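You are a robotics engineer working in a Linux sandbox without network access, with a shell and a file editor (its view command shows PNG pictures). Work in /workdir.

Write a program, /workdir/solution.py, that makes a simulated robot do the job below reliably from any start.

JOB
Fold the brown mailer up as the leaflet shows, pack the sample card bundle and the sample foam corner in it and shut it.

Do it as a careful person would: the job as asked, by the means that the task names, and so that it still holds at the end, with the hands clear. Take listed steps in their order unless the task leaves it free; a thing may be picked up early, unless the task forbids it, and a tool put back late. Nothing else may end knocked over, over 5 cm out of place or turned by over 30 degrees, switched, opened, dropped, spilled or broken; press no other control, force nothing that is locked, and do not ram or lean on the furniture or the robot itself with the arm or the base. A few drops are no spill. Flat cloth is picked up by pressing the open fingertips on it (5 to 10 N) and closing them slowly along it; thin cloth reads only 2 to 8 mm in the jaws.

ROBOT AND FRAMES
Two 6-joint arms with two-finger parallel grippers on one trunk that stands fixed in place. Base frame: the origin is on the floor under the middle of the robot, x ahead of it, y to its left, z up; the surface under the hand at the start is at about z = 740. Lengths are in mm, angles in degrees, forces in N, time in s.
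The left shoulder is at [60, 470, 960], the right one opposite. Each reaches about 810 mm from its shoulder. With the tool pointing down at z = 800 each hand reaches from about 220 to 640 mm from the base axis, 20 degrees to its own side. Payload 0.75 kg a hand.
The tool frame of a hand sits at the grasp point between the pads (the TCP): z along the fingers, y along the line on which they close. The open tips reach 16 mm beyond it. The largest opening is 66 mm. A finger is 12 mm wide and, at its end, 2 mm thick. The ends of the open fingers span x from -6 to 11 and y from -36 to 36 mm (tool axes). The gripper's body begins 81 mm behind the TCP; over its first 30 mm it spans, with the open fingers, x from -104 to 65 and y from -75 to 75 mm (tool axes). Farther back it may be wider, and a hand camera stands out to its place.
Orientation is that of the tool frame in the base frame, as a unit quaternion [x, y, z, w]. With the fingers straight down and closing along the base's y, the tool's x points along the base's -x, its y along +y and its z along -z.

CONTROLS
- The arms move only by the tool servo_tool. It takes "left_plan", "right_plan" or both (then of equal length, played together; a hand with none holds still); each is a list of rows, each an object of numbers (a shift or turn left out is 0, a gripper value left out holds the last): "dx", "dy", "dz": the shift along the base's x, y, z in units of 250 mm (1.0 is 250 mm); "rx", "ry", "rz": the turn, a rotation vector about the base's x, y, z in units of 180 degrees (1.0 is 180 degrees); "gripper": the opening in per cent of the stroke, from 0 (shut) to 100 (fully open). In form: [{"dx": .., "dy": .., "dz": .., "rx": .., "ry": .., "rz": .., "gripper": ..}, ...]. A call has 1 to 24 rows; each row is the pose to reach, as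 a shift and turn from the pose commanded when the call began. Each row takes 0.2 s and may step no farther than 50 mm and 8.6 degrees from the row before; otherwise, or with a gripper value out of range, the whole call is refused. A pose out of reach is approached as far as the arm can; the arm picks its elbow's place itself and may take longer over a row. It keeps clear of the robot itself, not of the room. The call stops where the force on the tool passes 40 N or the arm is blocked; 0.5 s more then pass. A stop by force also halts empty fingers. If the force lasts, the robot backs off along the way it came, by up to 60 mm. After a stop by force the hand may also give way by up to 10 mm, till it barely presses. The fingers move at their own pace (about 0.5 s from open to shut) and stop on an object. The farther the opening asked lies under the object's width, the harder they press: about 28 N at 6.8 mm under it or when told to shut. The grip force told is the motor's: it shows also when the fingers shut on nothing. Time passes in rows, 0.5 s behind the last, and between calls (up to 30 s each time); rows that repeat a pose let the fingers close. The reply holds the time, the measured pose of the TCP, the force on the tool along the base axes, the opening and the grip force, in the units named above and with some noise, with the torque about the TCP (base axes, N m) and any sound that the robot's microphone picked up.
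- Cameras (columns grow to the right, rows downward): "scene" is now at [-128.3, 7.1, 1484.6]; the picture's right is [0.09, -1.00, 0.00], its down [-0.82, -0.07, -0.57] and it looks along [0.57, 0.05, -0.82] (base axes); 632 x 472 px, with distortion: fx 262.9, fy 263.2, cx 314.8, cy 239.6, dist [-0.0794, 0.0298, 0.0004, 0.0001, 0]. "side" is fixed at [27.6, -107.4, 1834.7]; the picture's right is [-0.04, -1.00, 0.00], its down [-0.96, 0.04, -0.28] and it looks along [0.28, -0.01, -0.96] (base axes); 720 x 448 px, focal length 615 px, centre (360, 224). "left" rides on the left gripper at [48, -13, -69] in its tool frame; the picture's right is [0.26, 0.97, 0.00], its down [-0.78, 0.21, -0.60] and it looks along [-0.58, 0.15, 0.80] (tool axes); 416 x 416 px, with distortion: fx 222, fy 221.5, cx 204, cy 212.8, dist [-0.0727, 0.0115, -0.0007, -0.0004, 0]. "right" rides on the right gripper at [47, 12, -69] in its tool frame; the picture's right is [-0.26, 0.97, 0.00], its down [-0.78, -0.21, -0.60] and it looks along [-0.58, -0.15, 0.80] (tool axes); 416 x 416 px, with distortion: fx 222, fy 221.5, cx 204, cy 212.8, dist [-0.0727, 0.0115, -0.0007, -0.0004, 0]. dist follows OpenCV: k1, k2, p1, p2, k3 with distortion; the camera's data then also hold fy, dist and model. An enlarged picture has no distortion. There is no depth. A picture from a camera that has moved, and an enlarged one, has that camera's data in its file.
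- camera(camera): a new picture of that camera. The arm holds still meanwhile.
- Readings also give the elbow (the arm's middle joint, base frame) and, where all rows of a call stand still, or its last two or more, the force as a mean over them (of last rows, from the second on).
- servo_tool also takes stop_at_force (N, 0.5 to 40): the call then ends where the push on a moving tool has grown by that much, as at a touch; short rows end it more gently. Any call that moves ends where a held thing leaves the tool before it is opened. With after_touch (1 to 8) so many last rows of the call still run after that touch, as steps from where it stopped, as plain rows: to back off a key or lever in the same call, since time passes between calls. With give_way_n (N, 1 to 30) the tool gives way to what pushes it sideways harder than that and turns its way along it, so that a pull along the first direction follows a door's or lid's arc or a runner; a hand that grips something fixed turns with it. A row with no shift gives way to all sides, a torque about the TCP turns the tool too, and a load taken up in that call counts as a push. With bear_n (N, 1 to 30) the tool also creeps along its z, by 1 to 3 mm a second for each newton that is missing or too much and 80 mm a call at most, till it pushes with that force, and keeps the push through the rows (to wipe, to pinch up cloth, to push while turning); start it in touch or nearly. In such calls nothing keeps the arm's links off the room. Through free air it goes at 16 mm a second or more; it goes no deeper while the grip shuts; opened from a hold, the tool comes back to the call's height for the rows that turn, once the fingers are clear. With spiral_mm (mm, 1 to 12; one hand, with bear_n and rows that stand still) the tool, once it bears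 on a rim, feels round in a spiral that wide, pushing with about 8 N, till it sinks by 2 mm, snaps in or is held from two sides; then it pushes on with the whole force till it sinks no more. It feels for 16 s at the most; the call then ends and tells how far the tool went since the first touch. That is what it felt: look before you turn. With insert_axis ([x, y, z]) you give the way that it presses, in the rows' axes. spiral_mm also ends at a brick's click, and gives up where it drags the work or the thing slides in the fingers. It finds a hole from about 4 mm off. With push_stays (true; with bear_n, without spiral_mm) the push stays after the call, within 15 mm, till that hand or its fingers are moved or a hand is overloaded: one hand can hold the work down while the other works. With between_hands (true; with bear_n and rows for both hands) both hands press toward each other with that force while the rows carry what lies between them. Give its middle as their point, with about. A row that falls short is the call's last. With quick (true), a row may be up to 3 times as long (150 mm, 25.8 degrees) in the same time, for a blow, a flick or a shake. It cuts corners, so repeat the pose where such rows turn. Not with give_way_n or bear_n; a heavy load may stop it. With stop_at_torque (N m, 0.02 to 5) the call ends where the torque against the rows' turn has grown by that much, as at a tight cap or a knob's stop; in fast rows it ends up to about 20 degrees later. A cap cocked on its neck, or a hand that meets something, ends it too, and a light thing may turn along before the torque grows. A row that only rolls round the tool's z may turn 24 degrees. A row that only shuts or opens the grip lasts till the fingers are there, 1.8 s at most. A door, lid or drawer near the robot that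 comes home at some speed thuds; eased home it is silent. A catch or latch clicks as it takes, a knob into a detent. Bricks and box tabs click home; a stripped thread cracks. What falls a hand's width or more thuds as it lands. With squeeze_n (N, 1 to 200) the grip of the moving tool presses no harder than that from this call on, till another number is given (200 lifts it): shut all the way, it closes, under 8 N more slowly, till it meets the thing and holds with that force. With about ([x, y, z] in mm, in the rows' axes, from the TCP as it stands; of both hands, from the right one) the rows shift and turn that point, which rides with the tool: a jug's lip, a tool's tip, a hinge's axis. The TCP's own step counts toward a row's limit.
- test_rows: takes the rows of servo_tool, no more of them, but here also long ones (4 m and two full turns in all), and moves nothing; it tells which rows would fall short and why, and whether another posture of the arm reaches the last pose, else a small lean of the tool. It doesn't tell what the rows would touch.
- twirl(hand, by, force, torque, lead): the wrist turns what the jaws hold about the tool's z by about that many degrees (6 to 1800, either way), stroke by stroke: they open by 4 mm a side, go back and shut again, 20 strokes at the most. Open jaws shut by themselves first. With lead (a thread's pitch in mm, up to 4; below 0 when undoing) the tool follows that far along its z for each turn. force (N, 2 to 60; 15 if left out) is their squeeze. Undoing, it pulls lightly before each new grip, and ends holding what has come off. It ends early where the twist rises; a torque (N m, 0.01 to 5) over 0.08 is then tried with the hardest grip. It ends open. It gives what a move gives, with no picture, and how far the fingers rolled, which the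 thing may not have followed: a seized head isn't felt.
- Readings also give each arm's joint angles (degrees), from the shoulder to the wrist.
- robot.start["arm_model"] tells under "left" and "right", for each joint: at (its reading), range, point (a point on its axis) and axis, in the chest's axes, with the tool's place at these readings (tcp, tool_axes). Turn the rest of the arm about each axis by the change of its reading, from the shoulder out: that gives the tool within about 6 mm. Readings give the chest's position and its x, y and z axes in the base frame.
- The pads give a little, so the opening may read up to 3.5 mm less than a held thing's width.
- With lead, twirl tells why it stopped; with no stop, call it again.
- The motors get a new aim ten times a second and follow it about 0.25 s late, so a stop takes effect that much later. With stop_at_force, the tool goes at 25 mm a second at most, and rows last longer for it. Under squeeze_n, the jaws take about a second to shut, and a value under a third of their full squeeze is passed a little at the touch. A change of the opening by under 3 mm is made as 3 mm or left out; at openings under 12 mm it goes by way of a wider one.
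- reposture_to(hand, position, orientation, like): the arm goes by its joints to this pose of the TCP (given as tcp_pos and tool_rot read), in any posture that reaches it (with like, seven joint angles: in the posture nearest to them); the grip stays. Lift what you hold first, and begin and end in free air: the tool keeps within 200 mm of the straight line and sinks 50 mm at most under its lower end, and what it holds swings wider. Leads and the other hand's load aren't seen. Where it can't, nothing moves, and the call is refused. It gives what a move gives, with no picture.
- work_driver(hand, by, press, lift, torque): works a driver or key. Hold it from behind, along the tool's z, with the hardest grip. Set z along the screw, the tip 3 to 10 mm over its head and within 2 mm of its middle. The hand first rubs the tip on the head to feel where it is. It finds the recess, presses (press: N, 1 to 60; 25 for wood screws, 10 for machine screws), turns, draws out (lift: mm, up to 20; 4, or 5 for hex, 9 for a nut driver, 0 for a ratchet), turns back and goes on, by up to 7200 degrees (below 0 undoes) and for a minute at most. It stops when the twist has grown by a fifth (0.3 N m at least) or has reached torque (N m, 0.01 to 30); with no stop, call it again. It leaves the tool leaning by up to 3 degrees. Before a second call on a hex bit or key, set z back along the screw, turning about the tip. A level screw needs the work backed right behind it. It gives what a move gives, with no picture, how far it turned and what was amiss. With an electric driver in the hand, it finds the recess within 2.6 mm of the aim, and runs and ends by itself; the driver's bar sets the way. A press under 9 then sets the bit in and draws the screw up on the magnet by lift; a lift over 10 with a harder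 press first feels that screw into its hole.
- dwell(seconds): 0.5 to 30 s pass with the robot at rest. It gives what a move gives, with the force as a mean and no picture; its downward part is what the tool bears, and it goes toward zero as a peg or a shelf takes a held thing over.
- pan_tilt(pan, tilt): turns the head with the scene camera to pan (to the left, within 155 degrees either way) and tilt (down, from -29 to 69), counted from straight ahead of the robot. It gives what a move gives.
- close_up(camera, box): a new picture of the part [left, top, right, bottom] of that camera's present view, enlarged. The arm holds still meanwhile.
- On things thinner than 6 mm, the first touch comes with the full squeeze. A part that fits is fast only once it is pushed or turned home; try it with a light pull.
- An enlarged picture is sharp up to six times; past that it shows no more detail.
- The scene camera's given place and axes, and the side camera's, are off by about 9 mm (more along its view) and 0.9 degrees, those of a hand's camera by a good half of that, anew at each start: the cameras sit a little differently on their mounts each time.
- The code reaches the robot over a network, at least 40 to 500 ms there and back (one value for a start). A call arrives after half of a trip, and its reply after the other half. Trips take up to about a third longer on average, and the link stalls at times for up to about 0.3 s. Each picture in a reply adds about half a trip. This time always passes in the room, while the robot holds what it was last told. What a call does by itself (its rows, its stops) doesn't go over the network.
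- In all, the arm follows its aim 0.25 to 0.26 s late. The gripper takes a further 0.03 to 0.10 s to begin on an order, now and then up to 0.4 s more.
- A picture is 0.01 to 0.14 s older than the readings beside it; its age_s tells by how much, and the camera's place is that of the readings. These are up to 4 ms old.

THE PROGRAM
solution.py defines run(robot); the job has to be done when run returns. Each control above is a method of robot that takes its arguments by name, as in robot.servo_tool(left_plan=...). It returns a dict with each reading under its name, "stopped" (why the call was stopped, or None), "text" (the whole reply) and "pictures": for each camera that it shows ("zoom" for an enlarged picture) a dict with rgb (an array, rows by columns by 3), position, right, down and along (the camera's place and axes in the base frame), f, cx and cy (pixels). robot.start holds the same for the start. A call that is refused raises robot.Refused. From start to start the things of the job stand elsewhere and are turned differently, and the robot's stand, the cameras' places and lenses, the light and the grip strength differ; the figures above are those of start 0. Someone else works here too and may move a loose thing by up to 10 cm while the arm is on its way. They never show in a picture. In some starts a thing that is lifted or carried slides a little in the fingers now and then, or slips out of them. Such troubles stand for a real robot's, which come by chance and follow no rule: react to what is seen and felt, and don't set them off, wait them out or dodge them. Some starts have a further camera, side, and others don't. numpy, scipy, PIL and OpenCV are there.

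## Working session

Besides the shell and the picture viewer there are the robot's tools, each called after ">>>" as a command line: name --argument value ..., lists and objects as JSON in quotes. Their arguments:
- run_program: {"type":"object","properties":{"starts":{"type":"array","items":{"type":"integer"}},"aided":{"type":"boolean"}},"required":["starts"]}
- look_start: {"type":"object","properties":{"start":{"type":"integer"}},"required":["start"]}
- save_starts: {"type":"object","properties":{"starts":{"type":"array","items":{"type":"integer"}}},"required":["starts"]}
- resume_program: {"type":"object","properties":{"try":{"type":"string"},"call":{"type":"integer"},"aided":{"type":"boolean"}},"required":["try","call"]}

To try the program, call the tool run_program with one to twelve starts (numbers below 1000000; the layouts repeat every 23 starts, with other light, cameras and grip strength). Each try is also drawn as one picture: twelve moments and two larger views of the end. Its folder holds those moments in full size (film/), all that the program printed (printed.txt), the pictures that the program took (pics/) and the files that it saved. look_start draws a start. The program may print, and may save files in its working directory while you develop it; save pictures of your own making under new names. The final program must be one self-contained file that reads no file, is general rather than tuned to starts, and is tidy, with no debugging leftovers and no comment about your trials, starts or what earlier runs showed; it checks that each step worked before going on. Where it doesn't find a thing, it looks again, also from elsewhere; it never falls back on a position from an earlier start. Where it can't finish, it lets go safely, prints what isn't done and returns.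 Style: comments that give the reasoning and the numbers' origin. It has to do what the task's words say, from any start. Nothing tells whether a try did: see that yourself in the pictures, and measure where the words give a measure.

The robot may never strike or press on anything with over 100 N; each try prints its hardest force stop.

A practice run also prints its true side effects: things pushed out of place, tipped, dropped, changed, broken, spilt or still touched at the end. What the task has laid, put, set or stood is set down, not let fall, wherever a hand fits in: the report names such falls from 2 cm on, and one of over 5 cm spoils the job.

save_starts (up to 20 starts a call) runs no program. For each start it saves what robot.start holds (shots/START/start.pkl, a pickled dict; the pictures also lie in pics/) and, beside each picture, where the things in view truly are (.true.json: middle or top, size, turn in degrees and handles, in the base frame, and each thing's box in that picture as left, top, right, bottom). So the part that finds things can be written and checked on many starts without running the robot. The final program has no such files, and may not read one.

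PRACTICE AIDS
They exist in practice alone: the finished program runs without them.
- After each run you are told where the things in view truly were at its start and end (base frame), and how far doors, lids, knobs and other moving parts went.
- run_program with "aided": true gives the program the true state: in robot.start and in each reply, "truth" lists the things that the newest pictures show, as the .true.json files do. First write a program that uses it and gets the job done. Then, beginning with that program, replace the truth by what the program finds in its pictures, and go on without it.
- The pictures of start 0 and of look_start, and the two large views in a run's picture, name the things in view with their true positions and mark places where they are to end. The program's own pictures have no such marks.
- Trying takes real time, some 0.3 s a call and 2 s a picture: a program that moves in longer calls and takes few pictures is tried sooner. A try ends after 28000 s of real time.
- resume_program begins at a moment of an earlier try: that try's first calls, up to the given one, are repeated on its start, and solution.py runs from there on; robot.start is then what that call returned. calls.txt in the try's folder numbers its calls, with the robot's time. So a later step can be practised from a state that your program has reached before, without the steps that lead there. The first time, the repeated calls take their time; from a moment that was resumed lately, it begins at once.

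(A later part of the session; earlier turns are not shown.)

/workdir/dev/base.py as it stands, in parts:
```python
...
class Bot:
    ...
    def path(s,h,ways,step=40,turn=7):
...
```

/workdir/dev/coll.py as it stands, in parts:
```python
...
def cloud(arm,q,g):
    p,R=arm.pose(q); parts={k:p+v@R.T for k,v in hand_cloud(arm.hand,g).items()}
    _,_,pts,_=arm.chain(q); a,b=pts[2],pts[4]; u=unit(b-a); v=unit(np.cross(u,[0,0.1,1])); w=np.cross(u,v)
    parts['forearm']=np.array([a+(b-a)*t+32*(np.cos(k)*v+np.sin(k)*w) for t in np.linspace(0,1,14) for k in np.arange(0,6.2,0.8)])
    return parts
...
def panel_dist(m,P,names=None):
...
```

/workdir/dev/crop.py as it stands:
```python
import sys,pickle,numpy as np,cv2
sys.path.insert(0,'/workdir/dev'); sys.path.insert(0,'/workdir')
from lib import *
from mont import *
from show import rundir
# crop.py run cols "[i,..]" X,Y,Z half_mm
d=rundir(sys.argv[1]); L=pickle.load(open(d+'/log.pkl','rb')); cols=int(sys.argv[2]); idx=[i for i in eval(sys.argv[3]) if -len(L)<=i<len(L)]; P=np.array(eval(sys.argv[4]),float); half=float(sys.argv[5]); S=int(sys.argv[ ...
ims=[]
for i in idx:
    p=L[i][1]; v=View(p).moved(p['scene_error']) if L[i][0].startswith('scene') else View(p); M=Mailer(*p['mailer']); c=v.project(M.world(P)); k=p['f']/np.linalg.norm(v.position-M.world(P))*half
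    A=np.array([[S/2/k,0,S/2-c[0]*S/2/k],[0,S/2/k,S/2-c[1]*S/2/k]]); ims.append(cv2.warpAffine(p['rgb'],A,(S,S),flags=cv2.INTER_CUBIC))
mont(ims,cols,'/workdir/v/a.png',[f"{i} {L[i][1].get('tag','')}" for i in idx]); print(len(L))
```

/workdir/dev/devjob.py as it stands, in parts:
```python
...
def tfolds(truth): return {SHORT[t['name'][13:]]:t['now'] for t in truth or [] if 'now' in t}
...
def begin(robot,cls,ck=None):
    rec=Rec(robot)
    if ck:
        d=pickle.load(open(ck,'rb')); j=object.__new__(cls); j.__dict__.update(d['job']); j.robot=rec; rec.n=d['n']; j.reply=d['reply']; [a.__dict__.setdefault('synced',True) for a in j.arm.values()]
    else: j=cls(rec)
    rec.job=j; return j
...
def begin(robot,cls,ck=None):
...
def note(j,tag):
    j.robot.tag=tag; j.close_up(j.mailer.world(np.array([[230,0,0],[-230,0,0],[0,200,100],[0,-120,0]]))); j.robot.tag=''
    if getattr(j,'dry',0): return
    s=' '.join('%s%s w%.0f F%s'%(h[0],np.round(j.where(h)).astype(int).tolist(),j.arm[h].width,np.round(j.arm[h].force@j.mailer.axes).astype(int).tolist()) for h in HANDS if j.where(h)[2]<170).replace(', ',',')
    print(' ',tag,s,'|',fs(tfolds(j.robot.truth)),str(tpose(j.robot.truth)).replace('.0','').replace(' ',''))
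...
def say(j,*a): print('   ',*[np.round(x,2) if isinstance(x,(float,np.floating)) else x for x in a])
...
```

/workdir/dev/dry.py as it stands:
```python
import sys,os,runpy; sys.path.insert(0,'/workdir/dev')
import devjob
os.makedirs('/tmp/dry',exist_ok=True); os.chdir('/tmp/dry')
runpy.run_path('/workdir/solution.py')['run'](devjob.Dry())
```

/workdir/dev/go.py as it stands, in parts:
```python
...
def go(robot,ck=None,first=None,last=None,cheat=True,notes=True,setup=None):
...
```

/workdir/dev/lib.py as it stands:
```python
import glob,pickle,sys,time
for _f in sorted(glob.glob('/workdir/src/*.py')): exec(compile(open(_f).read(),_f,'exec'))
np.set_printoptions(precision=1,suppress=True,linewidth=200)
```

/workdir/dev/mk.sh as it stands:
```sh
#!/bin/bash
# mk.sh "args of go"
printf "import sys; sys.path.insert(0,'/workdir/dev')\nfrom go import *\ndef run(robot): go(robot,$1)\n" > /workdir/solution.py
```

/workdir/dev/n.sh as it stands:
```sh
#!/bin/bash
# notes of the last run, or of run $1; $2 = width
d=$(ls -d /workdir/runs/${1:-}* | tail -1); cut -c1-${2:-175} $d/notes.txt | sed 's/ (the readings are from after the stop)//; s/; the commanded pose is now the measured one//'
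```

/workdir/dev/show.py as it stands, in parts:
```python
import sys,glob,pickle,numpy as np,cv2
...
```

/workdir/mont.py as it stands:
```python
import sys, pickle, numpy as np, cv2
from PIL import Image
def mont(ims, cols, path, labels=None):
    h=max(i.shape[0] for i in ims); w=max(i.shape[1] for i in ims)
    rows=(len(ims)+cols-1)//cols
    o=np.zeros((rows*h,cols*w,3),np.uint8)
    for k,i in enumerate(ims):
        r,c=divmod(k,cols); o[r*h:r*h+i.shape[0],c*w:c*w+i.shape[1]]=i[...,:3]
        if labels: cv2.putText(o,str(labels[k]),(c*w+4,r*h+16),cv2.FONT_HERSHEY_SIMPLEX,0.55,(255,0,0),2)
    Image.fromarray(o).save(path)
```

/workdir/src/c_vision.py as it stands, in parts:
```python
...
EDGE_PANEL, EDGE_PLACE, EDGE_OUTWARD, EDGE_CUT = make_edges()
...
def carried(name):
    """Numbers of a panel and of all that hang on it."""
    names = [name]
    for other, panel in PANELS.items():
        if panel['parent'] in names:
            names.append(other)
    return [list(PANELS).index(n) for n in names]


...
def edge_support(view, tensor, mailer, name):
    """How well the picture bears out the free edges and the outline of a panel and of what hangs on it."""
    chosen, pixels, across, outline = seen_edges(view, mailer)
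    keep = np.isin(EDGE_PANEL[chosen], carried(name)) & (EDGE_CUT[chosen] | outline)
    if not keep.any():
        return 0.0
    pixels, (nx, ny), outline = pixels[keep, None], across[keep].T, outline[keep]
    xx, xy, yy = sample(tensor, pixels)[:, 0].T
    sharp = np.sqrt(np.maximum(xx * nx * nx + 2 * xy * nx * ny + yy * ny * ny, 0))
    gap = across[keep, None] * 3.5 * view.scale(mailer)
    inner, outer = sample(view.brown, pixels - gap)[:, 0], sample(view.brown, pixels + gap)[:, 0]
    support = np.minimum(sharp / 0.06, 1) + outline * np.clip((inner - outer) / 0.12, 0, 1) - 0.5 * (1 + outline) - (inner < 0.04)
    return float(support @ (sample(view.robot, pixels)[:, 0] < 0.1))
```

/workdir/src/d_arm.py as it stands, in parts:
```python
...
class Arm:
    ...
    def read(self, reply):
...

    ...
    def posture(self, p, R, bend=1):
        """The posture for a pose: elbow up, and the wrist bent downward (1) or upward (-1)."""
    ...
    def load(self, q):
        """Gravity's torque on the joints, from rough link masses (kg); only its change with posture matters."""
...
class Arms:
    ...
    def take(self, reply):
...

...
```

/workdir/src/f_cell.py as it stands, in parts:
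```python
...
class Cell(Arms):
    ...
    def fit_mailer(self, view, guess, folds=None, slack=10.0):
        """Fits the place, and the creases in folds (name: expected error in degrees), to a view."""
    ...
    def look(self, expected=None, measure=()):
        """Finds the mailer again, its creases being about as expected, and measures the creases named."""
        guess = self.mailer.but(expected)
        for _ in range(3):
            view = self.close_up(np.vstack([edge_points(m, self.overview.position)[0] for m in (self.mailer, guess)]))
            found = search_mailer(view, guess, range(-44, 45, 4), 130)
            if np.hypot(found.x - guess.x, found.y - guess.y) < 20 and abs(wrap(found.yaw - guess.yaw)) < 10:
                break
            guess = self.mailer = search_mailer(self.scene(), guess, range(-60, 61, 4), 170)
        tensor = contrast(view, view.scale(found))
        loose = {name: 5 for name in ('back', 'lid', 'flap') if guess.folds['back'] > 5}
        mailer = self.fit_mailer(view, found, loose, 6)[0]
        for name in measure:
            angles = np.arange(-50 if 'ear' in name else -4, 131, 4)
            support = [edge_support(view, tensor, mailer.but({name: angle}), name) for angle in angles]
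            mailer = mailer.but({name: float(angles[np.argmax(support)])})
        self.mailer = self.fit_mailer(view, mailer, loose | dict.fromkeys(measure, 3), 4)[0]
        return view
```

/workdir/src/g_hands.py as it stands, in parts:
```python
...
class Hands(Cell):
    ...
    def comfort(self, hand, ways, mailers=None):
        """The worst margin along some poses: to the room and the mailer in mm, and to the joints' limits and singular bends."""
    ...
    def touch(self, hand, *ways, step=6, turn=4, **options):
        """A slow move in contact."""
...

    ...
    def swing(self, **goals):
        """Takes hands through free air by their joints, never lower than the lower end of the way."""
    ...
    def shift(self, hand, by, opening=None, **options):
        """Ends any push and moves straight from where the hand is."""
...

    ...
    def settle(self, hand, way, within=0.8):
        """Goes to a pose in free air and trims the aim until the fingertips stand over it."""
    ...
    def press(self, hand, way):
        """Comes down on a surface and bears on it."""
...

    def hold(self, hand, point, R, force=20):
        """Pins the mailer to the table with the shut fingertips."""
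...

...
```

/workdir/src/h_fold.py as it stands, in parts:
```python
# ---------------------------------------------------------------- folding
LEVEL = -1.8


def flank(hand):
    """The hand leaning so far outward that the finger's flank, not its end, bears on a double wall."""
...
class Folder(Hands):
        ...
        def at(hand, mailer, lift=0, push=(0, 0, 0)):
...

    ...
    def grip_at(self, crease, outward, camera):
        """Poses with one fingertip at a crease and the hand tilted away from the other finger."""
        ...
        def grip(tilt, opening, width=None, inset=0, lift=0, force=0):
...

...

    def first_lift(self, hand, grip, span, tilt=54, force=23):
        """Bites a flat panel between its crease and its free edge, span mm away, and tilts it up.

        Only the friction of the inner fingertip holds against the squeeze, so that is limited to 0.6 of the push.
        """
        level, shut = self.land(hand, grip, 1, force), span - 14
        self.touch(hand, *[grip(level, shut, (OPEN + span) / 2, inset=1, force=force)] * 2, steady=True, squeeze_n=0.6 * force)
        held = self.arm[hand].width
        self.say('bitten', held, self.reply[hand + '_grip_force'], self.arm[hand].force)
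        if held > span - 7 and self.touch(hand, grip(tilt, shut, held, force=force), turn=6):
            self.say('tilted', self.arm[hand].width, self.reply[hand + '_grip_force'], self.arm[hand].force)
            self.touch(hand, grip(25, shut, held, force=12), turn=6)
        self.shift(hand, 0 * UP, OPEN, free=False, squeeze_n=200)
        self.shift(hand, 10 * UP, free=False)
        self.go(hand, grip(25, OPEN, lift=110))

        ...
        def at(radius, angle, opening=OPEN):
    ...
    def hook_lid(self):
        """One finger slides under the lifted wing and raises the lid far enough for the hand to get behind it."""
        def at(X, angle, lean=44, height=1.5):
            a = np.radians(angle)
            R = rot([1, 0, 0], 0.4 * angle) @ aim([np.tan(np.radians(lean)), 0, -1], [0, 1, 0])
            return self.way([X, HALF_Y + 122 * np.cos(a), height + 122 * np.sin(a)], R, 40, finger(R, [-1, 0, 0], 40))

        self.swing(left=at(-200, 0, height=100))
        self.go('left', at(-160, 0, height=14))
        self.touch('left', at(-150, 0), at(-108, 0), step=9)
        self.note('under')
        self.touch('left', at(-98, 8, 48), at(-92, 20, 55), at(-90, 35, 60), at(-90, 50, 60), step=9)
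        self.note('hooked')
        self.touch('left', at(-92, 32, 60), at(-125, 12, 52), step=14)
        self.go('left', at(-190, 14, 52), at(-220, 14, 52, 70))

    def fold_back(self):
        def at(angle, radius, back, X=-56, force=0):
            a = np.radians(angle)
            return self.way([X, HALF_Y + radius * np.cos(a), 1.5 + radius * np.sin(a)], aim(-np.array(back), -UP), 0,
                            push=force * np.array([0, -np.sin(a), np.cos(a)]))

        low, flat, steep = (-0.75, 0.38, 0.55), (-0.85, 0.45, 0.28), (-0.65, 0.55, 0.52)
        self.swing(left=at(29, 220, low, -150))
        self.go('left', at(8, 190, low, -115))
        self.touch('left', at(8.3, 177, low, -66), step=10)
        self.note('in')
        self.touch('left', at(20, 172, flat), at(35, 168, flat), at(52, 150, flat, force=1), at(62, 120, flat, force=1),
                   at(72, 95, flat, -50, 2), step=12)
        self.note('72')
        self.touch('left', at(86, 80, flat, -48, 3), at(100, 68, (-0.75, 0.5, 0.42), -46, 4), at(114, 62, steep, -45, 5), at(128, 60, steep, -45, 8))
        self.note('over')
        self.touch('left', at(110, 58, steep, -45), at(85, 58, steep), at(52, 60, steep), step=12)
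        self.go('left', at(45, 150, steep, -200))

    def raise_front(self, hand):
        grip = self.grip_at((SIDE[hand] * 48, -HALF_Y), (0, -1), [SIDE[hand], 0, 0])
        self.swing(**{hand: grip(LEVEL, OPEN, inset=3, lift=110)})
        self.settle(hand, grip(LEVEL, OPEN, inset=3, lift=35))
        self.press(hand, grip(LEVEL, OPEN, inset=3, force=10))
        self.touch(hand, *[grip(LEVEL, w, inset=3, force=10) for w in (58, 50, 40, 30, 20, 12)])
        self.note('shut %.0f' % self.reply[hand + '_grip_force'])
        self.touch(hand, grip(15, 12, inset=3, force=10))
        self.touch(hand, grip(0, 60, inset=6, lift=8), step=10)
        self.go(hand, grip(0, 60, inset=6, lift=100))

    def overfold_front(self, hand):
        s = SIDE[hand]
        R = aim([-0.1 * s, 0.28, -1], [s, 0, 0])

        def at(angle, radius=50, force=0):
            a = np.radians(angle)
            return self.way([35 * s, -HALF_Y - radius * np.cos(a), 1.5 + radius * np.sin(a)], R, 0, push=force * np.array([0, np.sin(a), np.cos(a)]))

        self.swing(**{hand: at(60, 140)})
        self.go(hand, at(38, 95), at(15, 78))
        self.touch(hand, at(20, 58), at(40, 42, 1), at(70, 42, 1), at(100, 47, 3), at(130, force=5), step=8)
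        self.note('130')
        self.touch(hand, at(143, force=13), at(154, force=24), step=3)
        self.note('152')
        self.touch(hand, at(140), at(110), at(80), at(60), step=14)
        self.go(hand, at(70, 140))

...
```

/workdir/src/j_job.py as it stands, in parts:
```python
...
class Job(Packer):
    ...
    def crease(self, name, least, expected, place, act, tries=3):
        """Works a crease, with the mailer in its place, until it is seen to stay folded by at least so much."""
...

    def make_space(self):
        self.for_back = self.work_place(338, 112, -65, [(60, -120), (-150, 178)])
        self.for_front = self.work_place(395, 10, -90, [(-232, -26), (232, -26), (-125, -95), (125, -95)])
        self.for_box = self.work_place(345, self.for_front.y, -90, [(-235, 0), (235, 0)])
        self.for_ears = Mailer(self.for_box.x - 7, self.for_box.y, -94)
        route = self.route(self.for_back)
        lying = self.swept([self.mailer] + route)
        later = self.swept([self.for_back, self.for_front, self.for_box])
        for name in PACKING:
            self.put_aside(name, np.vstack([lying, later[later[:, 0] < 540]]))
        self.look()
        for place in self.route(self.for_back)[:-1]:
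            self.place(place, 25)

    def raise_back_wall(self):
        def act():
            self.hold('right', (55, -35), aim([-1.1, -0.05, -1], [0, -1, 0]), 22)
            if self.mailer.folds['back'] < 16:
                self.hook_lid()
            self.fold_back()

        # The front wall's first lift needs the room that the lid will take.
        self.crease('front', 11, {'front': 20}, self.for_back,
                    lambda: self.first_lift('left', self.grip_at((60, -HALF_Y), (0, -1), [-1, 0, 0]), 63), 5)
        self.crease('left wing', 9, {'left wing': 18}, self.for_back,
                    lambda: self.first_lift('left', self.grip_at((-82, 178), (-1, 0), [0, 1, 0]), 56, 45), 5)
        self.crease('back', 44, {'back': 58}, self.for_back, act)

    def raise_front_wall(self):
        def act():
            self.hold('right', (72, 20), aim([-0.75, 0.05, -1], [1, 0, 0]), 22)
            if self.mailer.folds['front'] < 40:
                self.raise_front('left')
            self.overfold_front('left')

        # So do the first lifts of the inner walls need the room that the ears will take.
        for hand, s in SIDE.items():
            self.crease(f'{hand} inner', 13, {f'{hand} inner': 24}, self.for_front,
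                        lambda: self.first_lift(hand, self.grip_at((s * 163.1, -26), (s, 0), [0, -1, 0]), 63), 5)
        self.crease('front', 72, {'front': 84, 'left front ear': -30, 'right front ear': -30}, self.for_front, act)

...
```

```bash
cd /workdir; python3 - <<'E'
p='src/h_fold.py'; s=open(p).read()
a=s.index("        if held > span - 7 and self.touch"); b=s.index("        self.shift(hand, 0 * UP, OPEN, free=False, squeeze_n=200)")
s=s[:a]+'''        if held > span - 7:
            self.touch(hand, grip(tilt, shut, held, force=0.75 * force), turn=6)
            self.say('tilted', self.arm[hand].width, self.reply[hand + '_grip_force'], self.arm[hand].force)
            # Leaning by over 40 degrees, a fingertip catches in the board and would carry it off.
            self.touch(hand, grip(25, shut, held, force=12), turn=6)
'''+s[b:]
s=s.replace("tilt=54, force=23","tilt=54, force=21")
a=s.index("        self.touch('left', at(20, 172, flat)"); b=s.index("    def raise_front(self")
s=s[:a]+'''        self.touch('left', at(20, 172, flat), at(33, 150, flat), at(45, 110, flat, force=1), at(58, 82, flat, force=1),
                   at(70, 68, flat, -50, 2), step=12)
        self.note('70')
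        self.touch('left', at(85, 55, steep, -25, 3), at(100, 52, steep, -5, 4), at(114, 50, steep, 0, 6), at(128, 50, steep, 0, 10))
        self.note('over')
        self.touch('left', at(110, 51, steep, 0), at(85, 55, steep, -20), at(52, 60, steep), step=12)
        self.go('left', at(45, 150, steep, -200))

'''+s[b:]
s=s.replace("at(-90, 35, 60), at(-90, 50, 60), step=9)","at(-90, 35, 60), at(-90, 57, 60), step=9)")
open(p,'w').write(s)
p='src/j_job.py'; s=open(p).read()
s=s.replace("self.hold('right', (55, -35), aim([-1.1, -0.05, -1], [0, -1, 0]), 22)","self.hold('right', (74, -40), aim([-0.76, 0.1, -1], [0.35, -1, 0]), 20)")
open(p,'w').write(s)
E
cat > solution.py <<'E'
import sys; sys.path.insert(0,'/workdir/dev')
from go import *
from coll import cloud,panel_dist
def run(robot):
    j=begin(robot,Job,'/workdir/runs/093_start2/ck_126.pkl')
    for P,f,c in (((76,-44),[-.8,-.05,-1],[0,-1,0]),((74,-40),[-.76,.1,-1],[.35,-1,0]),((74,-40),[-.76,.1,-1],[-.35,-1,0]),((70,-40),[-.7,.4,-1],[-.6,-1,0]),((60,-40),[-.7,.5,-1],[-.7,-1,0]),((60,-40),[-.7,.5,-1],[-1,-.7,0]),((60,-40),[-.6,.55,-1],[1,1,0]),((60,-40),[-.6,.55,-1],[1,0,0]),((60,-40),[-.6,.55,-1],[0,1,0]),((70,-40),[-.7,.35,-1],[0,1,0])):
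        R=aim(f,c); w=j.way([*P,4],R); a=j.arm['right']; q=a.posture(w.p,w.R)
        if q is None: print(P,f,c,'no'); continue
        C=cloud(a,q,0); worst={}
        for ang in range(60,131,10):
            for k,v in C.items():
                for n,d in panel_dist(j.mailer.but({'back':ang}),v,['back','lid','flap','right wing','right back ear']).items():
                    if d<worst.get(n,(20,))[0]: worst[n]=(round(d),k,ang)
        print(P,f,c,'xlean %.0f'%np.degrees(np.arctan2(R[2,1],-R[2,2])),'low %.0f'%min(C[k][:,2].min() for k in ('cam','d405','rail')),'comf %.0f'%j.comfort('right',[w]),worst)
E
python3 dev/dry.py
```

```text
(76, -44) [-0.8, -0.05, -1] [0, -1, 0] xlean 39 low 31 comf 11 {'right wing': (-1, 'rail', 130), 'lid': (0, 'rail', 120), 'flap': (4, 'rail', 130)}
(74, -40) [-0.76, 0.1, -1] [0.35, -1, 0] xlean 35 low 32 comf 7 {'right wing': (-1, 'rail', 130), 'lid': (0, 'rail', 130), 'flap': (1, 'rail', 130)}
(74, -40) [-0.76, 0.1, -1] [-0.35, -1, 0] xlean 37 low 32 comf 12 {'right wing': (-1, 'rail', 130), 'lid': (-1, 'rail', 120), 'flap': (4, 'rail', 130)}
(70, -40) [-0.7, 0.4, -1] [-0.6, -1, 0] xlean 39 low 31 comf 7 {'lid': (-1, 'rail', 130), 'flap': (-1, 'rail', 130), 'right wing': (-1, 'rail', 130)}
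(60, -40) [-0.7, 0.5, -1] [-0.7, -1, 0] xlean 41 low 27 comf 4 {'lid': (-1, 'rail', 130), 'flap': (-1, 'rail', 130), 'right wing': (0, 'rail', 130)}
(60, -40) [-0.7, 0.5, -1] [-1, -0.7, 0] xlean 40 low 24 comf 6 {'right wing': (0, 'rail', 130), 'lid': (-1, 'rail', 130), 'flap': (-1, 'rail', 130)}
(60, -40) [-0.6, 0.55, -1] [1, 1, 0] no
(60, -40) [-0.6, 0.55, -1] [1, 0, 0] xlean -32 low 23 comf 3 {'lid': (-1, 'rail', 130), 'flap': (12, 'rail', 130), 'right wing': (-1, 'rail', 130)}
(60, -40) [-0.6, 0.55, -1] [0, 1, 0] xlean -34 low 30 comf 1 {'right wing': (-1, 'cam', 130), 'lid': (8, 'rail', 130), 'flap': (3, 'rail', 130)}
(70, -40) [-0.7, 0.35, -1] [0, 1, 0] xlean -36 low 30 comf 9 {'flap': (0, 'rail', 130), 'right wing': (-1, 'cam', 130), 'lid': (-1, 'rail', 130)}
```

```bash
cd /workdir; sed -i "s/self.hold('right', (74, -40), aim(\[-0.76, 0.1, -1\], \[0.35, -1, 0\]), 20)/self.hold('right', (75, -41), aim([-0.75, 0, -1], [0, -1, 0]), 20)/" src/j_job.py; dev/mk.sh "'093_start2:126',first='back',last='back'"; ST=2 PAN=body python3 dev/dry.py | cut -c1-220;  dev/mk.sh "'093_start2:126',first='back',last='front'"
```

```text
== back
```

>>> resume_program --try "093_start2" --call 126 --aided true

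```text
start 2: the program ran to its end; ended at 546 s after 168 calls; force stops 1, the hardest at 40 N; side effects: none; picture: runs/097_start2/film.png
truly, at the start (base frame, mm): brown mailer middle [254.0, -22.0, 741.0], turned -71.0 degrees; sample card bundle middle [280.0, 314.0, 748.0], turned 172.0 degrees; brown mailer inside top [257.0, -21.0, 743.0], turned -71.0 degrees; sample foam corner middle [371.0, -319.0, 748.0], turned 179.0 degrees; brown mailer right inner wall middle [315.0, -207.0, 741.0], turned to 0.0 degrees (shut 90.0, open 0.0); brown mailer right back ear middle [372.0, -104.0, 741.0], turned to 0.0 degrees (shut 90.0, open 0.0); brown mailer right wall top middle [304.0, -174.0, 741.0], turned to 0.0 degrees (shut 90.0, open 0.0); brown mailer left back ear middle [299.0, 114.0, 741.0], turned to 0.0 degrees (shut 90.0, open 0.0); brown mailer right outer wall middle [293.0, -141.0, 741.0], turned to -0.0 degrees (shut 90.0, open 0.0); brown mailer left lid wing middle [386.0, 133.0, 741.0], turned to 0.0 degrees (shut 90.0, open 0.0); brown mailer right lid wing middle [453.0, -67.0, 741.0], turned to 0.0 degrees (shut 90.0, open 0.0); brown mailer left outer wall middle [214.0, 96.0, 741.0], turned to -0.0 degrees (shut 90.0, open 0.0); brown mailer left wall top middle [203.0, 129.0, 741.0], turned to 0.0 degrees (shut 90.0, open 0.0); brown mailer left inner wall middle [192.0, 162.0, 741.0], turned to 0.0 degrees (shut 90.0, open 0.0); mailer leaflet middle [581.0, -322.0, 873.0], turned -94.0 degrees; brown mailer back wall middle [337.0, 6.0, 741.0], turned to -0.0 degrees (shut 90.0, open 0.0)
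truly, at the end (base frame, mm): brown mailer middle [392.0, 4.0, 741.0], turned -90.0 degrees; sample card bundle middle [368.0, 443.0, 748.0], turned 150.0 degrees; brown mailer inside top [396.0, 4.0, 743.0], turned -90.0 degrees; sample foam corner middle [371.0, -319.0, 748.0], turned 179.0 degrees; brown mailer right inner wall middle [392.0, -185.0, 758.0], turned to 31.7 degrees (shut 90.0, open 0.0); brown mailer left inner wall middle [392.0, 197.0, 751.0], turned to 18.2 degrees (shut 90.0, open 0.0); mailer leaflet middle [581.0, -322.0, 873.0], turned -94.0 degrees; brown mailer left wall top middle [392.0, 164.0, 742.0], turned to 0.1 degrees (shut 90.0, open 0.0); brown mailer right wall top middle [392.0, -156.0, 742.0], turned to 0.0 degrees (shut 90.0, open 0.0); brown mailer left front ear middle [306.0, 119.0, 747.0], turned to 0.0 degrees (shut 90.0, open 0.0); brown mailer right front ear middle [306.0, -111.0, 747.0], turned to -0.0 degrees (shut 90.0, open 0.0); brown mailer left outer wall middle [392.0, 129.0, 742.0], turned to 0.0 degrees (shut 90.0, open 0.0); brown mailer right outer wall middle [392.0, -121.0, 742.0], turned to 0.0 degrees (shut 90.0, open 0.0); brown mailer left back ear middle [468.0, 119.0, 765.0], turned to 0.1 degrees (shut 90.0, open 0.0); brown mailer right back ear middle [468.0, -111.0, 765.0], turned to 0.0 degrees (shut 90.0, open 0.0); brown mailer left lid wing middle [518.0, 108.0, 838.0], turned to 20.1 degrees (shut 90.0, open 0.0)
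truly, parts that move: brown mailer right inner wall turns from 90 (shut) to 0 (open) degrees: 0 at the start, 0 to 67.4 on the way, 31.7 at the end; brown mailer right back ear turns from 90 (shut) to 0 (open) degrees: 0 at the start, 0 to 0 on the way, 0 at the end; brown mailer right wall top turns from 90 (shut) to 0 (open) degrees: 0 at the start, -0.5 to 0.1 on the way, 0 at the end; brown mailer left back ear turns from 90 (shut) to 0 (open) degrees: 0 at the start, 0 to 0.1 on the way, 0.1 at the end; brown mailer right outer wall turns from 90 (shut) to 0 (open) degrees: -0 at the start, -0.1 to 0.3 on the way, 0 at the end; brown mailer left lid wing turns from 90 (shut) to 0 (open) degrees: 0 at the start, 0 to 40.1 on the way, 20.1 at the end; brown mailer right lid wing turns from 90 (shut) to 0 (open) degrees: 0 at the start, -0.8 to 0 on the way, -0.8 at the end; brown mailer left outer wall turns from 90 (shut) to 0 (open) degrees: -0 at the start, -0 to 0.3 on the way, 0 at the end
FAILED the front panel does not stay folded
```

```bash
cd /workdir; dev/n.sh
```

```text
  under l[-100,188,16] w40 F[-4,0,4] r[75,-39,4] w0 F[-1,3,23] | front=12 lw=21 [335,107,-65,0]
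  hooked l[-86,122,116] w40 F[-2,3,-2] r[75,-39,4] w0 F[0,2,25] | back=46 front=12 lw=40 lid=7 [336,107,-65,0]
  in l[-66,233,27] w0 F[-2,0,2] r[75,-40,4] w0 F[0,2,26] | back=17 front=12 lw=20 [336,107,-65,0]
  70 l[-50,88,73] w0 F[-1,5,3] r[75,-41,4] w0 F[3,0,28] | back=49 front=12 lw=20 lid=49 [330,106,-62,0]
  over l[-1,27,38] w0 F[0,8,6] r[75,-42,4] w0 F[1,0,27] | back=124 front=12 lw=20 lid=-13 [327,106,-61,0]
#155 look 330 106 -60 (+4 +1 -0 t0) back=52/57 
CK back 155
    drag (-70, 15, 5) (195, 0, 5)
#165 look 393 17 -83 (+5 +1 -1 t0)  
    drag (-125, -15, 5) (195, 0, 5)
#175 look 393 7 -87 (+4 +0 -0 t0)  
    landed [-0.3 -0.8 -1. ] -1.24 [-1.08, -0.05, 0.02] [-0.4  0.7 29.5]
    bitten 64.0 12.4 [-1.1 -1.6 23. ]
    tilted 48.0 0.0 [ 0.9 -1.2 12.3]
#192 look 393 8 -87 (+4 +1 -0 t0) li=18/18 
    landed [-0.6 -2.5 -1.2] -1.22 [0.97, 0.14, 0.12] [-2.  -1.5 28.1]
    bitten 65.3 11.2 [-1.6 -0.5 24.8]
    tilted 47.3 0.1 [ 0.5  4.  13. ]
#207 look 395 8 -88 (+5 +1 -1 t0) ri=9/10 
    landed [-0.5 -2.4 -0.9] -2.55 [0.12, 0.02, -0.11] [-0.8 -0.1 23.1]
    bitten 61.6 12.8 [-0.4  1.1 26.2]
    tilted 57.6 11.4 [-1.6 -1.8 20.6]
#222 look 395 8 -88 (+4 +0 +0 t0) ri=31/32 
  shut 25 l[-48,-86,3] w58 F[-18,-18,28] r[71,24,7] w0 F[-2,4,26] | back=50 front=15 ri=32 [391,8,-88,0]
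STOP 234 stopped in row 5 (left hand): the force on the tool passed its limit at 40 N
  130 l[-51,-18,36] w0 F[-3,-2,1] r[72,24,7] w0 F[2,1,32] | back=50 front=11 ri=32 [400,2,-89,0]
  152 l[-70,4,4] w0 F[-3,-6,10] r[72,24,7] w0 F[1,2,30] | back=50 front=11 li=18 ri=32 [400,2,-89,0]
#252 look 404 2 -89 (+4 +0 -0 t0) front=56/nan ~ lfe=-30/0 rfe=-30/0
    drag (-125, -15, 5) (125, -15, 5)
#262 look 397 5 -90 (+5 +1 +0 t0)  ~ lfe=-30/0 rfe=-30/-0
  130 l[-42,-17,41] w0 F[-2,-1,1] r[72,22,7] w0 F[-1,1,28] | back=50 front=11 ri=32 [392,4,-90,0]
  152 l[-63,4,4] w0 F[-2,-3,7] r[72,22,7] w0 F[-1,2,27] | back=50 front=11 li=18 ri=32 [392,4,-90,0]
#278 look 396 4 -90 (+5 +1 -0 t0) front=56/nan ~ lfe=-30/0 rfe=-30/-0
  130 l[-42,-16,41] w0 F[-2,-2,0] r[68,19,7] w0 F[-2,1,30] | back=50 front=11 ri=32 [392,5,-90,0]
  152 l[-63,4,4] w0 F[-5,-4,8] r[68,19,7] w0 F[-2,1,30] | back=50 front=11 li=18 ri=32 [392,5,-90,0]
#294 look 397 5 -90 (+5 +1 -0 t0) front=56/nan ~ lfe=-30/0 rfe=-30/-0
FAILED the front panel does not stay folded
```

```bash
cd /workdir; python3 - <<'E'
import sys; sys.path.insert(0,'dev')
from devjob import *
for k,p in pickle.load(open('runs/097_start2/log.pkl','rb')):
    f=tfolds(p['truth'])
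    if 'lid' in f: print(p['n'],p['tag'],f['lid'],f.get('back'),end=' | ')
E
python3 dev/show.py - 3 0.45 "[5,10,11,12,13,14]"
```

```text
134 under 0.0 -0.0 | 136 hooked 7.3 45.8 | 144 in 0.5 16.7 | 146 70 48.8 48.9 | 148 over -13.4 124.4 | 155 look:back 3.4 56.8 | 233 shut 25 1.5 50.0 | /workdir/runs/097_start2 22
```

View /workdir/v/a.png

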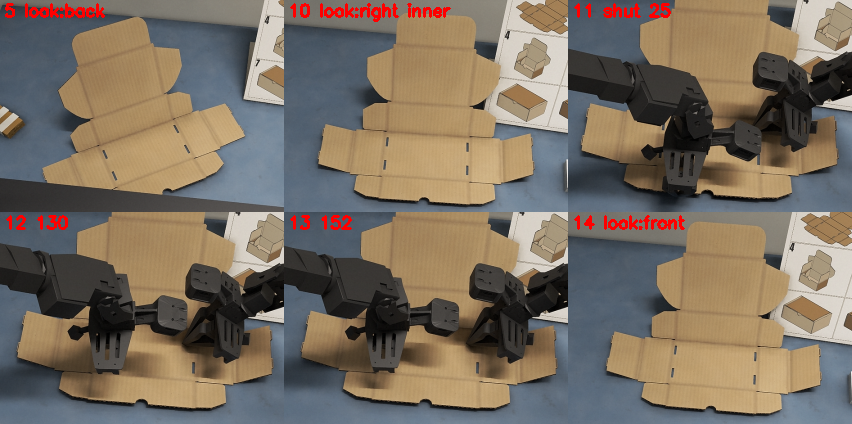

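```bash
cd /workdir; python3 - <<'E'
p='src/h_fold.py'; s=open(p).read()
a=s.index("    def raise_front(self"); b=s.index("    def overfold_front(self")
s=s[:a]+'''    def raise_front(self, hand):
        """Bites the lifted wall again and tilts as far as the lid allows; shutting then stands it up. True if it did."""
        grip = self.grip_at((SIDE[hand] * 48, -HALF_Y), (0, -1), [SIDE[hand], 0, 0])
        self.swing(**{hand: grip(0, OPEN, inset=2, lift=110)})
        self.settle(hand, grip(0, OPEN, inset=2, lift=35))
        self.press(hand, grip(0, OPEN, inset=2, force=15))
        self.touch(hand, *[grip(0, 45, 62, inset=2, force=15)] * 2, steady=True, squeeze_n=10)
        self.touch(hand, grip(17, 45, self.arm[hand].width, inset=2, force=15))
        self.note('bitten')
        self.touch(hand, *[grip(17, w, inset=3, force=11) for w in (45, 38, 30, 20, 12)], squeeze_n=200)
        self.note('shut %.0f' % self.reply[hand + '_grip_force'])
        stood = self.arm[hand].width < 25
        self.touch(hand, grip(0, 60, inset=6, lift=8), step=10)
        self.go(hand, grip(0, 60, inset=6, lift=100))
        return stood

'''+s[b:]
s=s.replace("LEVEL = -1.8\n\n\n","")
open(p,'w').write(s)
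p='src/j_job.py'; s=open(p).read()
s=s.replace("""            if self.mailer.folds['front'] < 40:
                self.raise_front('left')
            self.overfold_front('left')
""","""            if self.mailer.folds['front'] > 42 or self.raise_front('left'):
                self.overfold_front('left')
""").replace("self.crease('front', 11, {'front': 20}","self.crease('front', 12, {'front': 20}")
open(p,'w').write(s)
p='src/f_cell.py'; s=open(p).read()
a=s.index("        for name in measure:"); b=s.index("        self.mailer = self.fit_mailer(view, mailer, loose |")
s=s[:a]+'''        for name in measure:
            # What hangs on the panel is either as expected or, if the step failed, as it was.
            unchanged = mailer.but({other: before[other] for other in carried(name)})
            bases = [mailer] + [unchanged] * any(unchanged.folds[other] != mailer.folds[other] for other in carried(name)[1:])
            mailer = max((base.but({name: float(angle)}) for base in bases for angle in range(-50 if 'ear' in name else -4, 131, 4)),
                         key=lambda m: edge_support(view, tensor, m, name))
'''+s[b:]
s=s.replace("        guess = self.mailer.but(expected)\n","        guess, before = self.mailer.but(expected), self.mailer.folds\n")
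open(p,'w').write(s)
p='src/c_vision.py'; s=open(p).read()
s=s.replace('"""Numbers of a panel and of all that hang on it."""','"""A panel and all that hang on it."""').replace("    return [list(PANELS).index(n) for n in names]\n","    return names\n").replace("np.isin(EDGE_PANEL[chosen], carried(name))","np.isin(EDGE_PANEL[chosen], [list(PANELS).index(n) for n in carried(name)])")
open(p,'w').write(s)
E
grep -n "LEVEL\|carried" src/*.py dev/lib.py dev/go.py dev/devjob.py | cut -c1-120; dev/mk.sh "'097_start2:222',first='front',last='ears',cheat=False"; ST=2 PAN=body python3 dev/dry.py | cut -c1-220
```

```text
src/c_vision.py:161:def carried(name):
src/c_vision.py:180:    keep = np.isin(EDGE_PANEL[chosen], [list(PANELS).index(n) for n in carried(name)]) & (EDGE_CUT[c
src/f_cell.py:155:            unchanged = mailer.but({other: before[other] for other in carried(name)})
src/f_cell.py:156:            bases = [mailer] + [unchanged] * any(unchanged.folds[other] != mailer.folds[other] for oth
   ! raise_front:236 touch:40 arms=4(d405/d405);
   ! raise_front:238 touch:40 arms=2(d405/d405);
   ! raise_front:241 touch:40 arms=3(d405/d405);
   ! overfold_front:254 go:36 l deck=-1(rail);
   ! overfold_front:255 touch:40 l deck=-2(rail);
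   ! overfold_front:257 touch:40 arms=13(d405/d405);
== front
   ! fold_front_ear:279 touch:40 arms=17(rail/d405);
   ! fold_front_ear:279 touch:40 r lim=6(j1);
   ! fold_front_ear:281 touch:40 r lim=8(j1);
== ears
```

>>> resume_program --try "097_start2" --call 222 --aided true

```text
start 2: the program ran to its end; ended at 522 s after 64 calls; force stops 3, the hardest at 42 N; side effects: none; picture: runs/098_start2/film.png
truly, at the start (base frame, mm): brown mailer middle [254.0, -22.0, 741.0], turned -71.0 degrees; sample card bundle middle [280.0, 314.0, 748.0], turned 172.0 degrees; brown mailer inside top [257.0, -21.0, 743.0], turned -71.0 degrees; sample foam corner middle [371.0, -319.0, 748.0], turned 179.0 degrees; brown mailer right inner wall middle [315.0, -207.0, 741.0], turned to 0.0 degrees (shut 90.0, open 0.0); brown mailer right back ear middle [372.0, -104.0, 741.0], turned to 0.0 degrees (shut 90.0, open 0.0); brown mailer right wall top middle [304.0, -174.0, 741.0], turned to 0.0 degrees (shut 90.0, open 0.0); brown mailer left back ear middle [299.0, 114.0, 741.0], turned to 0.0 degrees (shut 90.0, open 0.0); brown mailer right outer wall middle [293.0, -141.0, 741.0], turned to -0.0 degrees (shut 90.0, open 0.0); brown mailer left lid wing middle [386.0, 133.0, 741.0], turned to 0.0 degrees (shut 90.0, open 0.0); brown mailer right lid wing middle [453.0, -67.0, 741.0], turned to 0.0 degrees (shut 90.0, open 0.0); brown mailer left outer wall middle [214.0, 96.0, 741.0], turned to -0.0 degrees (shut 90.0, open 0.0); brown mailer left wall top middle [203.0, 129.0, 741.0], turned to 0.0 degrees (shut 90.0, open 0.0); brown mailer left inner wall middle [192.0, 162.0, 741.0], turned to 0.0 degrees (shut 90.0, open 0.0);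 mailer leaflet middle [581.0, -322.0, 873.0], turned -94.0 degrees; brown mailer back wall middle [337.0, 6.0, 741.0], turned to -0.0 degrees (shut 90.0, open 0.0)
truly, at the end (base frame, mm): brown mailer middle [395.0, 6.0, 741.0], turned -90.0 degrees; sample card bundle middle [368.0, 443.0, 748.0], turned 150.0 degrees; brown mailer inside top [399.0, 6.0, 743.0], turned -90.0 degrees; sample foam corner middle [371.0, -319.0, 748.0], turned 179.0 degrees; brown mailer left inner wall middle [395.0, 199.0, 752.0], turned to 18.3 degrees (shut 90.0, open 0.0); brown mailer right inner wall middle [394.0, -183.0, 759.0], turned to 31.8 degrees (shut 90.0, open 0.0); mailer leaflet middle [581.0, -322.0, 873.0], turned -94.0 degrees; brown mailer left wall top middle [395.0, 166.0, 742.0], turned to -0.1 degrees (shut 90.0, open 0.0); brown mailer right wall top middle [394.0, -154.0, 742.0], turned to -0.1 degrees (shut 90.0, open 0.0); brown mailer left front ear middle [309.0, 121.0, 746.0], turned to 0.0 degrees (shut 90.0, open 0.0); brown mailer left outer wall middle [395.0, 131.0, 742.0], turned to 0.5 degrees (shut 90.0, open 0.0); brown mailer right front ear middle [308.0, -109.0, 746.0], turned to 0.0 degrees (shut 90.0, open 0.0); brown mailer right outer wall middle [394.0, -119.0, 742.0], turned to 0.6 degrees (shut 90.0, open 0.0); brown mailer left back ear middle [471.0, 121.0, 765.0], turned to 0.1 degrees (shut 90.0, open 0.0); brown mailer left lid wing middle [520.0, 110.0, 838.0], turned to 20.1 degrees (shut 90.0, open 0.0); brown mailer right back ear middle [470.0, -109.0, 765.0], turned to 0.0 degrees (shut 90.0, open 0.0)
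truly, parts that move: brown mailer right inner wall turns from 90 (shut) to 0 (open) degrees: 0 at the start, 0 to 67.4 on the way, 31.8 at the end; brown mailer right back ear turns from 90 (shut) to 0 (open) degrees: 0 at the start, 0 to 0 on the way, 0 at the end; brown mailer right wall top turns from 90 (shut) to 0 (open) degrees: 0 at the start, -0.5 to 0.1 on the way, -0.1 at the end; brown mailer left back ear turns from 90 (shut) to 0 (open) degrees: 0 at the start, 0 to 0.1 on the way, 0.1 at the end; brown mailer right outer wall turns from 90 (shut) to 0 (open) degrees: -0 at the start, -0.1 to 0.7 on the way, 0.6 at the end; brown mailer left lid wing turns from 90 (shut) to 0 (open) degrees: 0 at the start, 0 to 40.1 on the way, 20.1 at the end; brown mailer right lid wing turns from 90 (shut) to 0 (open) degrees: 0 at the start, -0.8 to 0 on the way, -0.8 at the end; brown mailer left outer wall turns from 90 (shut) to 0 (open) degrees: -0 at the start, -0 to 0.6 on the way, 0.5 at the end
FAILED the front panel does not stay folded
```

```bash
cd /workdir; dev/n.sh
```

```text
  bitten l[-49,-84,13] w62 F[-4,-2,20] r[71,24,7] w0 F[-2,4,27] | back=50 front=30 ri=32 [391,8,-88,0]
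STOP 233 stopped in row 6 (left hand): the force on the tool passed its limit at 42 N
  shut 0 l[-48,-84,14] w58 F[1,0,0] r[72,23,7] w0 F[-2,3,30] | back=50 front=12 ri=32 [392,8,-88,0]
#243 look 396 8 -89 (+5 +1 +0 t0) front=4/nan 
  bitten l[-48,-85,13] w64 F[-6,-4,21] r[71,22,7] w0 F[0,2,29] | back=50 front=27 ri=32 [392,8,-89,0]
STOP 255 stopped in row 6 (left hand): the force on the tool passed its limit at 41 N
  shut 0 l[-47,-84,15] w59 F[0,-1,0] r[71,22,8] w0 F[-4,3,29] | back=50 front=12 ri=32 [393,8,-89,0]
#265 look 397 8 -89 (+5 +1 -0 t0) front=4/nan 
  bitten l[-50,-85,13] w62 F[-4,-2,19] r[69,20,7] w0 F[-3,4,28] | back=50 front=27 ri=32 [393,8,-89,0]
STOP 276 stopped in row 6 (left hand): the force on the tool passed its limit at 42 N
  shut 0 l[-48,-83,14] w59 F[0,-1,0] r[70,20,7] w0 F[-2,3,29] | back=50 front=12 ri=32 [395,7,-90,0]
#286 look 400 7 -90 (+5 +1 -0 t0) front=4/nan 
FAILED the front panel does not stay folded
```

```bash
cd /workdir; cat runs/053_start12/printed.txt | cut -c1-200 | head -30; cat runs/052_start12/printed.txt | cut -c1-200 | head -30; grep -n "def raise_front" -A16 dev/old_h_fold_1.txt | head -40; python3 dev/crop.py - 3 "[0,1,2]" "(0,-40,60)" 150 400
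```

```text
STOP 171 stopped in row 6 (left hand): the held thing left the tool; the commanded pose is now the measured one
  shut 2 l[-48,-61,4] w11 F[-2,-3,11] r[71,21,7] w0 F[-3,4,20] | back=53 front=75 ri=25 [388,11,-88,0]
CK f46 176
  130 l[-29,-25,45] w0 F[-1,-5,2] r[72,22,7] w0 F[-3,5,20] | back=53 front=127 ri=25 [392,12,-90,0]
  152 l[-31,-8,28] w0 F[-2,-11,22] r[72,23,7] w0 F[-5,4,19] | back=53 front=159 lfe=-67 rfe=-67 ri=25 [392,12,-90,0]
  rest l[-29,-101,142] w0 F[-1,0,-1] r[72,22,7] w0 F[-2,2,22] | back=53 front=84 lfe=-36 rfe=-36 ri=25 [392,12,-90,0]
CK front 185
  90 l[-98,-37,18] w46 F[-14,-8,4] r[80,29,7] w0 F[7,0,25] | back=53 front=104 lfe=21 li=24 lo=-4 lt=2 rfe=-36 ri=25 [411,7,-99,1]
  130 l[-91,-24,17] w37 F[-30,-12,14] r[87,34,7] w0 F[11,0,28] | back=53 front=103 lfe=21 li=24 lo=-3 lt=2 rfe=-36 ri=25 [418,0,-100,1]
  shut 0 l[-87,-17,17] w12 F[-29,-6,8] r[90,35,7] w0 F[15,-3,32] | back=53 front=102 lfe=23 li=24 lo=-3 lt=2 rfe=-36 ri=25 [415,-4,-97,1]
  ear l[-131,-28,119] w63 F[0,-1,-1] r[68,17,7] w0 F[-1,0,23] | back=47 front=82 lfe=4 rfe=-36 ri=25 [409,20,-107,0]
CK lfe 196
STOP 170 stopped in row 6 (left hand): the held thing left the tool; the commanded pose is now the measured one
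  shut 3 l[-49,-60,4] w11 F[-3,-3,6] r[71,22,8] w0 F[-6,4,17] | back=53 front=74 ri=25 [388,11,-88,0]
  raised l[-44,-76,114] w60 F[0,1,-1] r[72,21,7] w0 F[-1,1,18] | back=53 front=46 ri=25 [390,10,-89,0]
  130 l[-35,-13,44] w0 F[-3,-2,0] r[72,21,7] w0 F[-1,1,19] | back=53 front=46 ri=25 [390,10,-89,0]
  152 l[-61,10,5] w0 F[-2,-1,1] r[72,21,7] w0 F[-1,1,20] | back=53 front=46 li=24 ri=25 [390,10,-89,0]
  rest l[-29,-103,142] w0 F[1,0,-2] r[72,22,8] w0 F[-1,2,21] | back=53 front=46 ri=25 [390,10,-89,0]
CK front 185
  90 l[-112,-27,15] w46 F[-26,-9,8] r[92,39,7] w0 F[14,-2,24] | back=53 front=26 lfe=-2 ri=25 [449,-13,-114,0]
  130 l[-96,-17,16] w37 F[-28,-8,11] r[95,41,7] w0 F[14,-1,24] | back=52 front=28 ri=25 [455,-21,-115,0]
  shut 0 l[-79,-23,17] w2 F[-22,-4,7] r[98,43,7] w0 F[15,-1,26] | back=52 front=31 li=24 ri=25 [450,-28,-106,0]
  ear l[-128,-30,118] w63 F[0,-1,-1] r[100,47,7] w0 F[12,1,24] | back=52 front=37 ri=25 [458,-35,-109,0]
202:    def raise_front(self, hand):
203-        grip = self.grip_at((SIDE[hand] * 48, -HALF_Y), (0, -1), [SIDE[hand], 0, 0])
204-        self.swing(**{hand: grip(LEVEL, OPEN, inset=3, lift=110)})
205-        self.settle(hand, grip(LEVEL, OPEN, inset=3, lift=35))
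206-        self.press(hand, grip(LEVEL, OPEN, inset=3, force=10))
207-        self.touch(hand, *[grip(LEVEL, w, inset=3, force=10) for w in (58, 50, 40, 30, 20, 12)])
208-        self.note('shut %.0f' % self.reply[hand + '_grip_force'])
209-        self.touch(hand, grip(15, 12, inset=3, force=10))
210-        self.touch(hand, grip(0, 60, inset=6, lift=8), step=10)
211-        self.go(hand, grip(0, 60, inset=6, lift=100))
212-
213-    def overfold_front(self, hand):
214-        s = SIDE[hand]
215-        R = aim([-0.1 * s, 0.28, -1], [s, 0, 0])
216-
217-        def at(angle, radius=50, force=0):
218-            a = np.radians(angle)
9
```

View /workdir/v/a.png

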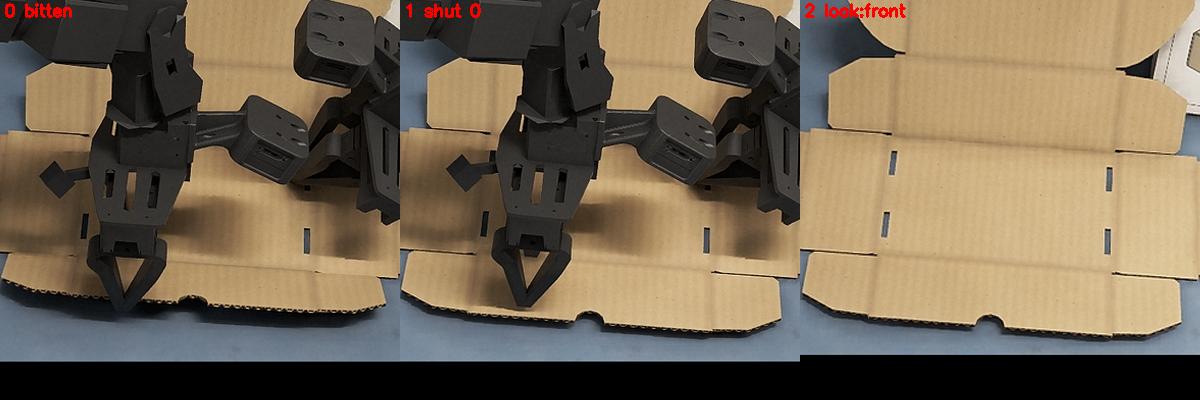

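```bash
cd /workdir; python3 - <<'E'
p='src/h_fold.py'; s=open(p).read()
a=s.index("    def raise_front(self"); b=s.index("    def overfold_front(self")
s=s[:a]+'''    def raise_front(self, hand):
        """Shuts the hand over the lifted wall, whose edge rides up the outer finger; True if it did."""
        grip = self.grip_at((SIDE[hand] * 48, -HALF_Y), (0, -1), [SIDE[hand], 0, 0])
        self.swing(**{hand: grip(-1, OPEN, inset=3, lift=110)})
        self.settle(hand, grip(-1, OPEN, inset=3, lift=45))
        self.press(hand, grip(-1, OPEN, inset=3, force=10))
        self.touch(hand, *[grip(-1, w, inset=3, force=10) for w in (58, 50, 40, 30, 20, 12)])
        self.note('shut %.0f' % self.reply[hand + '_grip_force'])
        stood = self.arm[hand].width < 25
        if stood:
            self.touch(hand, grip(15, 12, inset=3, force=10))
        self.touch(hand, grip(0, 60, inset=6, lift=8), step=10)
        self.go(hand, grip(0, 60, inset=6, lift=100))
        return stood

'''+s[b:]
s=s.replace("""        self.go(hand, at(38, 95), at(15, 78))
        self.touch(hand, at(20, 58), at(40, 42, 1),""","""        self.go(hand, at(50, 100), at(29, 64))
        self.touch(hand, at(33, 54), at(45, 42, 1),""")
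a=s.index("    def first_lift(self"); b=s.index("        level, shut = self.land")
s=s[:a]+'''    def first_lift(self, hand, grip, span, tilt, force=21):
        """Bites a flat panel between its crease and its free edge, span mm away, and tilts it up.

        Only the friction of the inner fingertip holds against the squeeze, so that is limited to 0.6 of the push.
        """
'''+s[b:]
s=s.replace("if held > span - 7:","if held > span - 11:")
open(p,'w').write(s)
p='src/j_job.py'; s=open(p).read()
a=s.index("        # The front wall's first lift needs"); b=s.index("        self.crease('back', 44")
s=s[:a]+'''        # The front wall's first lift needs the room that the lid will take.
        self.loosen('front', 22, 68, 'left', self.for_back, (60, -HALF_Y), (0, -1), [-1, 0, 0], 63)
        self.loosen('left wing', 10, 45, 'left', self.for_back, (-82, 178), (-1, 0), [0, 1, 0], 56)
'''+s[b:]
a=s.index("            self.crease(f'{hand} inner', 13"); b=s.index("        self.crease('front', 72")
s=s[:a]+'''            self.loosen(f'{hand} inner', 14, 60, hand, self.for_front, (s * 163.1, -26), (s, 0), [0, -1, 0], 63)
'''+s[b:]
s=s.replace('''    def make_space(self):''','''    def loosen(self, name, least, most, hand, place, crease, outward, camera, span):
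        """Lifts a flat panel toward most degrees, again and again, until it stays off the table by least."""
        def act():
            self.first_lift(hand, self.grip_at(crease, outward, camera), span, min(54, most - max(self.mailer.folds[name], 0)))

        self.crease(name, least, {name: least + 5}, place, act, 6)

    def make_space(self):''')
open(p,'w').write(s)
E
dev/mk.sh "'093_start2:126',first='back',last='ears',cheat=False"; ST=2 PAN=body python3 dev/dry.py | cut -c1-220
```

```text
== back
   ! place:64 drag:45 l deck=3(rail);
   ! press:99 touch:40 l deck=2(rail);
   ! place:64 drag:52 l deck=8(rail); l rail:left wing=0; l rail:lid=-1; l cam:left back ear=-1; l cam:left wing=0; l cam:back=-1; l cam:lid=5;
   ! shift:65 go:36 l rail:lid=-1; l cam:back=-0; l cam:lid=6; l cam:left back ear=-0; l cam:left wing=-0;
   ! place:64 drag:55 l rail:lid=3;
   ! raise_front:239 touch:40 arms=2(d405/d405);
   ! overfold_front:253 go:36 l deck=10(rail);
   ! overfold_front:254 touch:40 l deck=9(rail);
   ! overfold_front:256 touch:40 arms=13(d405/d405);
== front
   ! fold_front_ear:278 touch:40 arms=17(rail/d405);
   ! fold_front_ear:278 touch:40 r lim=7(j1);
   ! fold_back_ear:299 touch:40 l rail:left wing=-1;
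== ears
```

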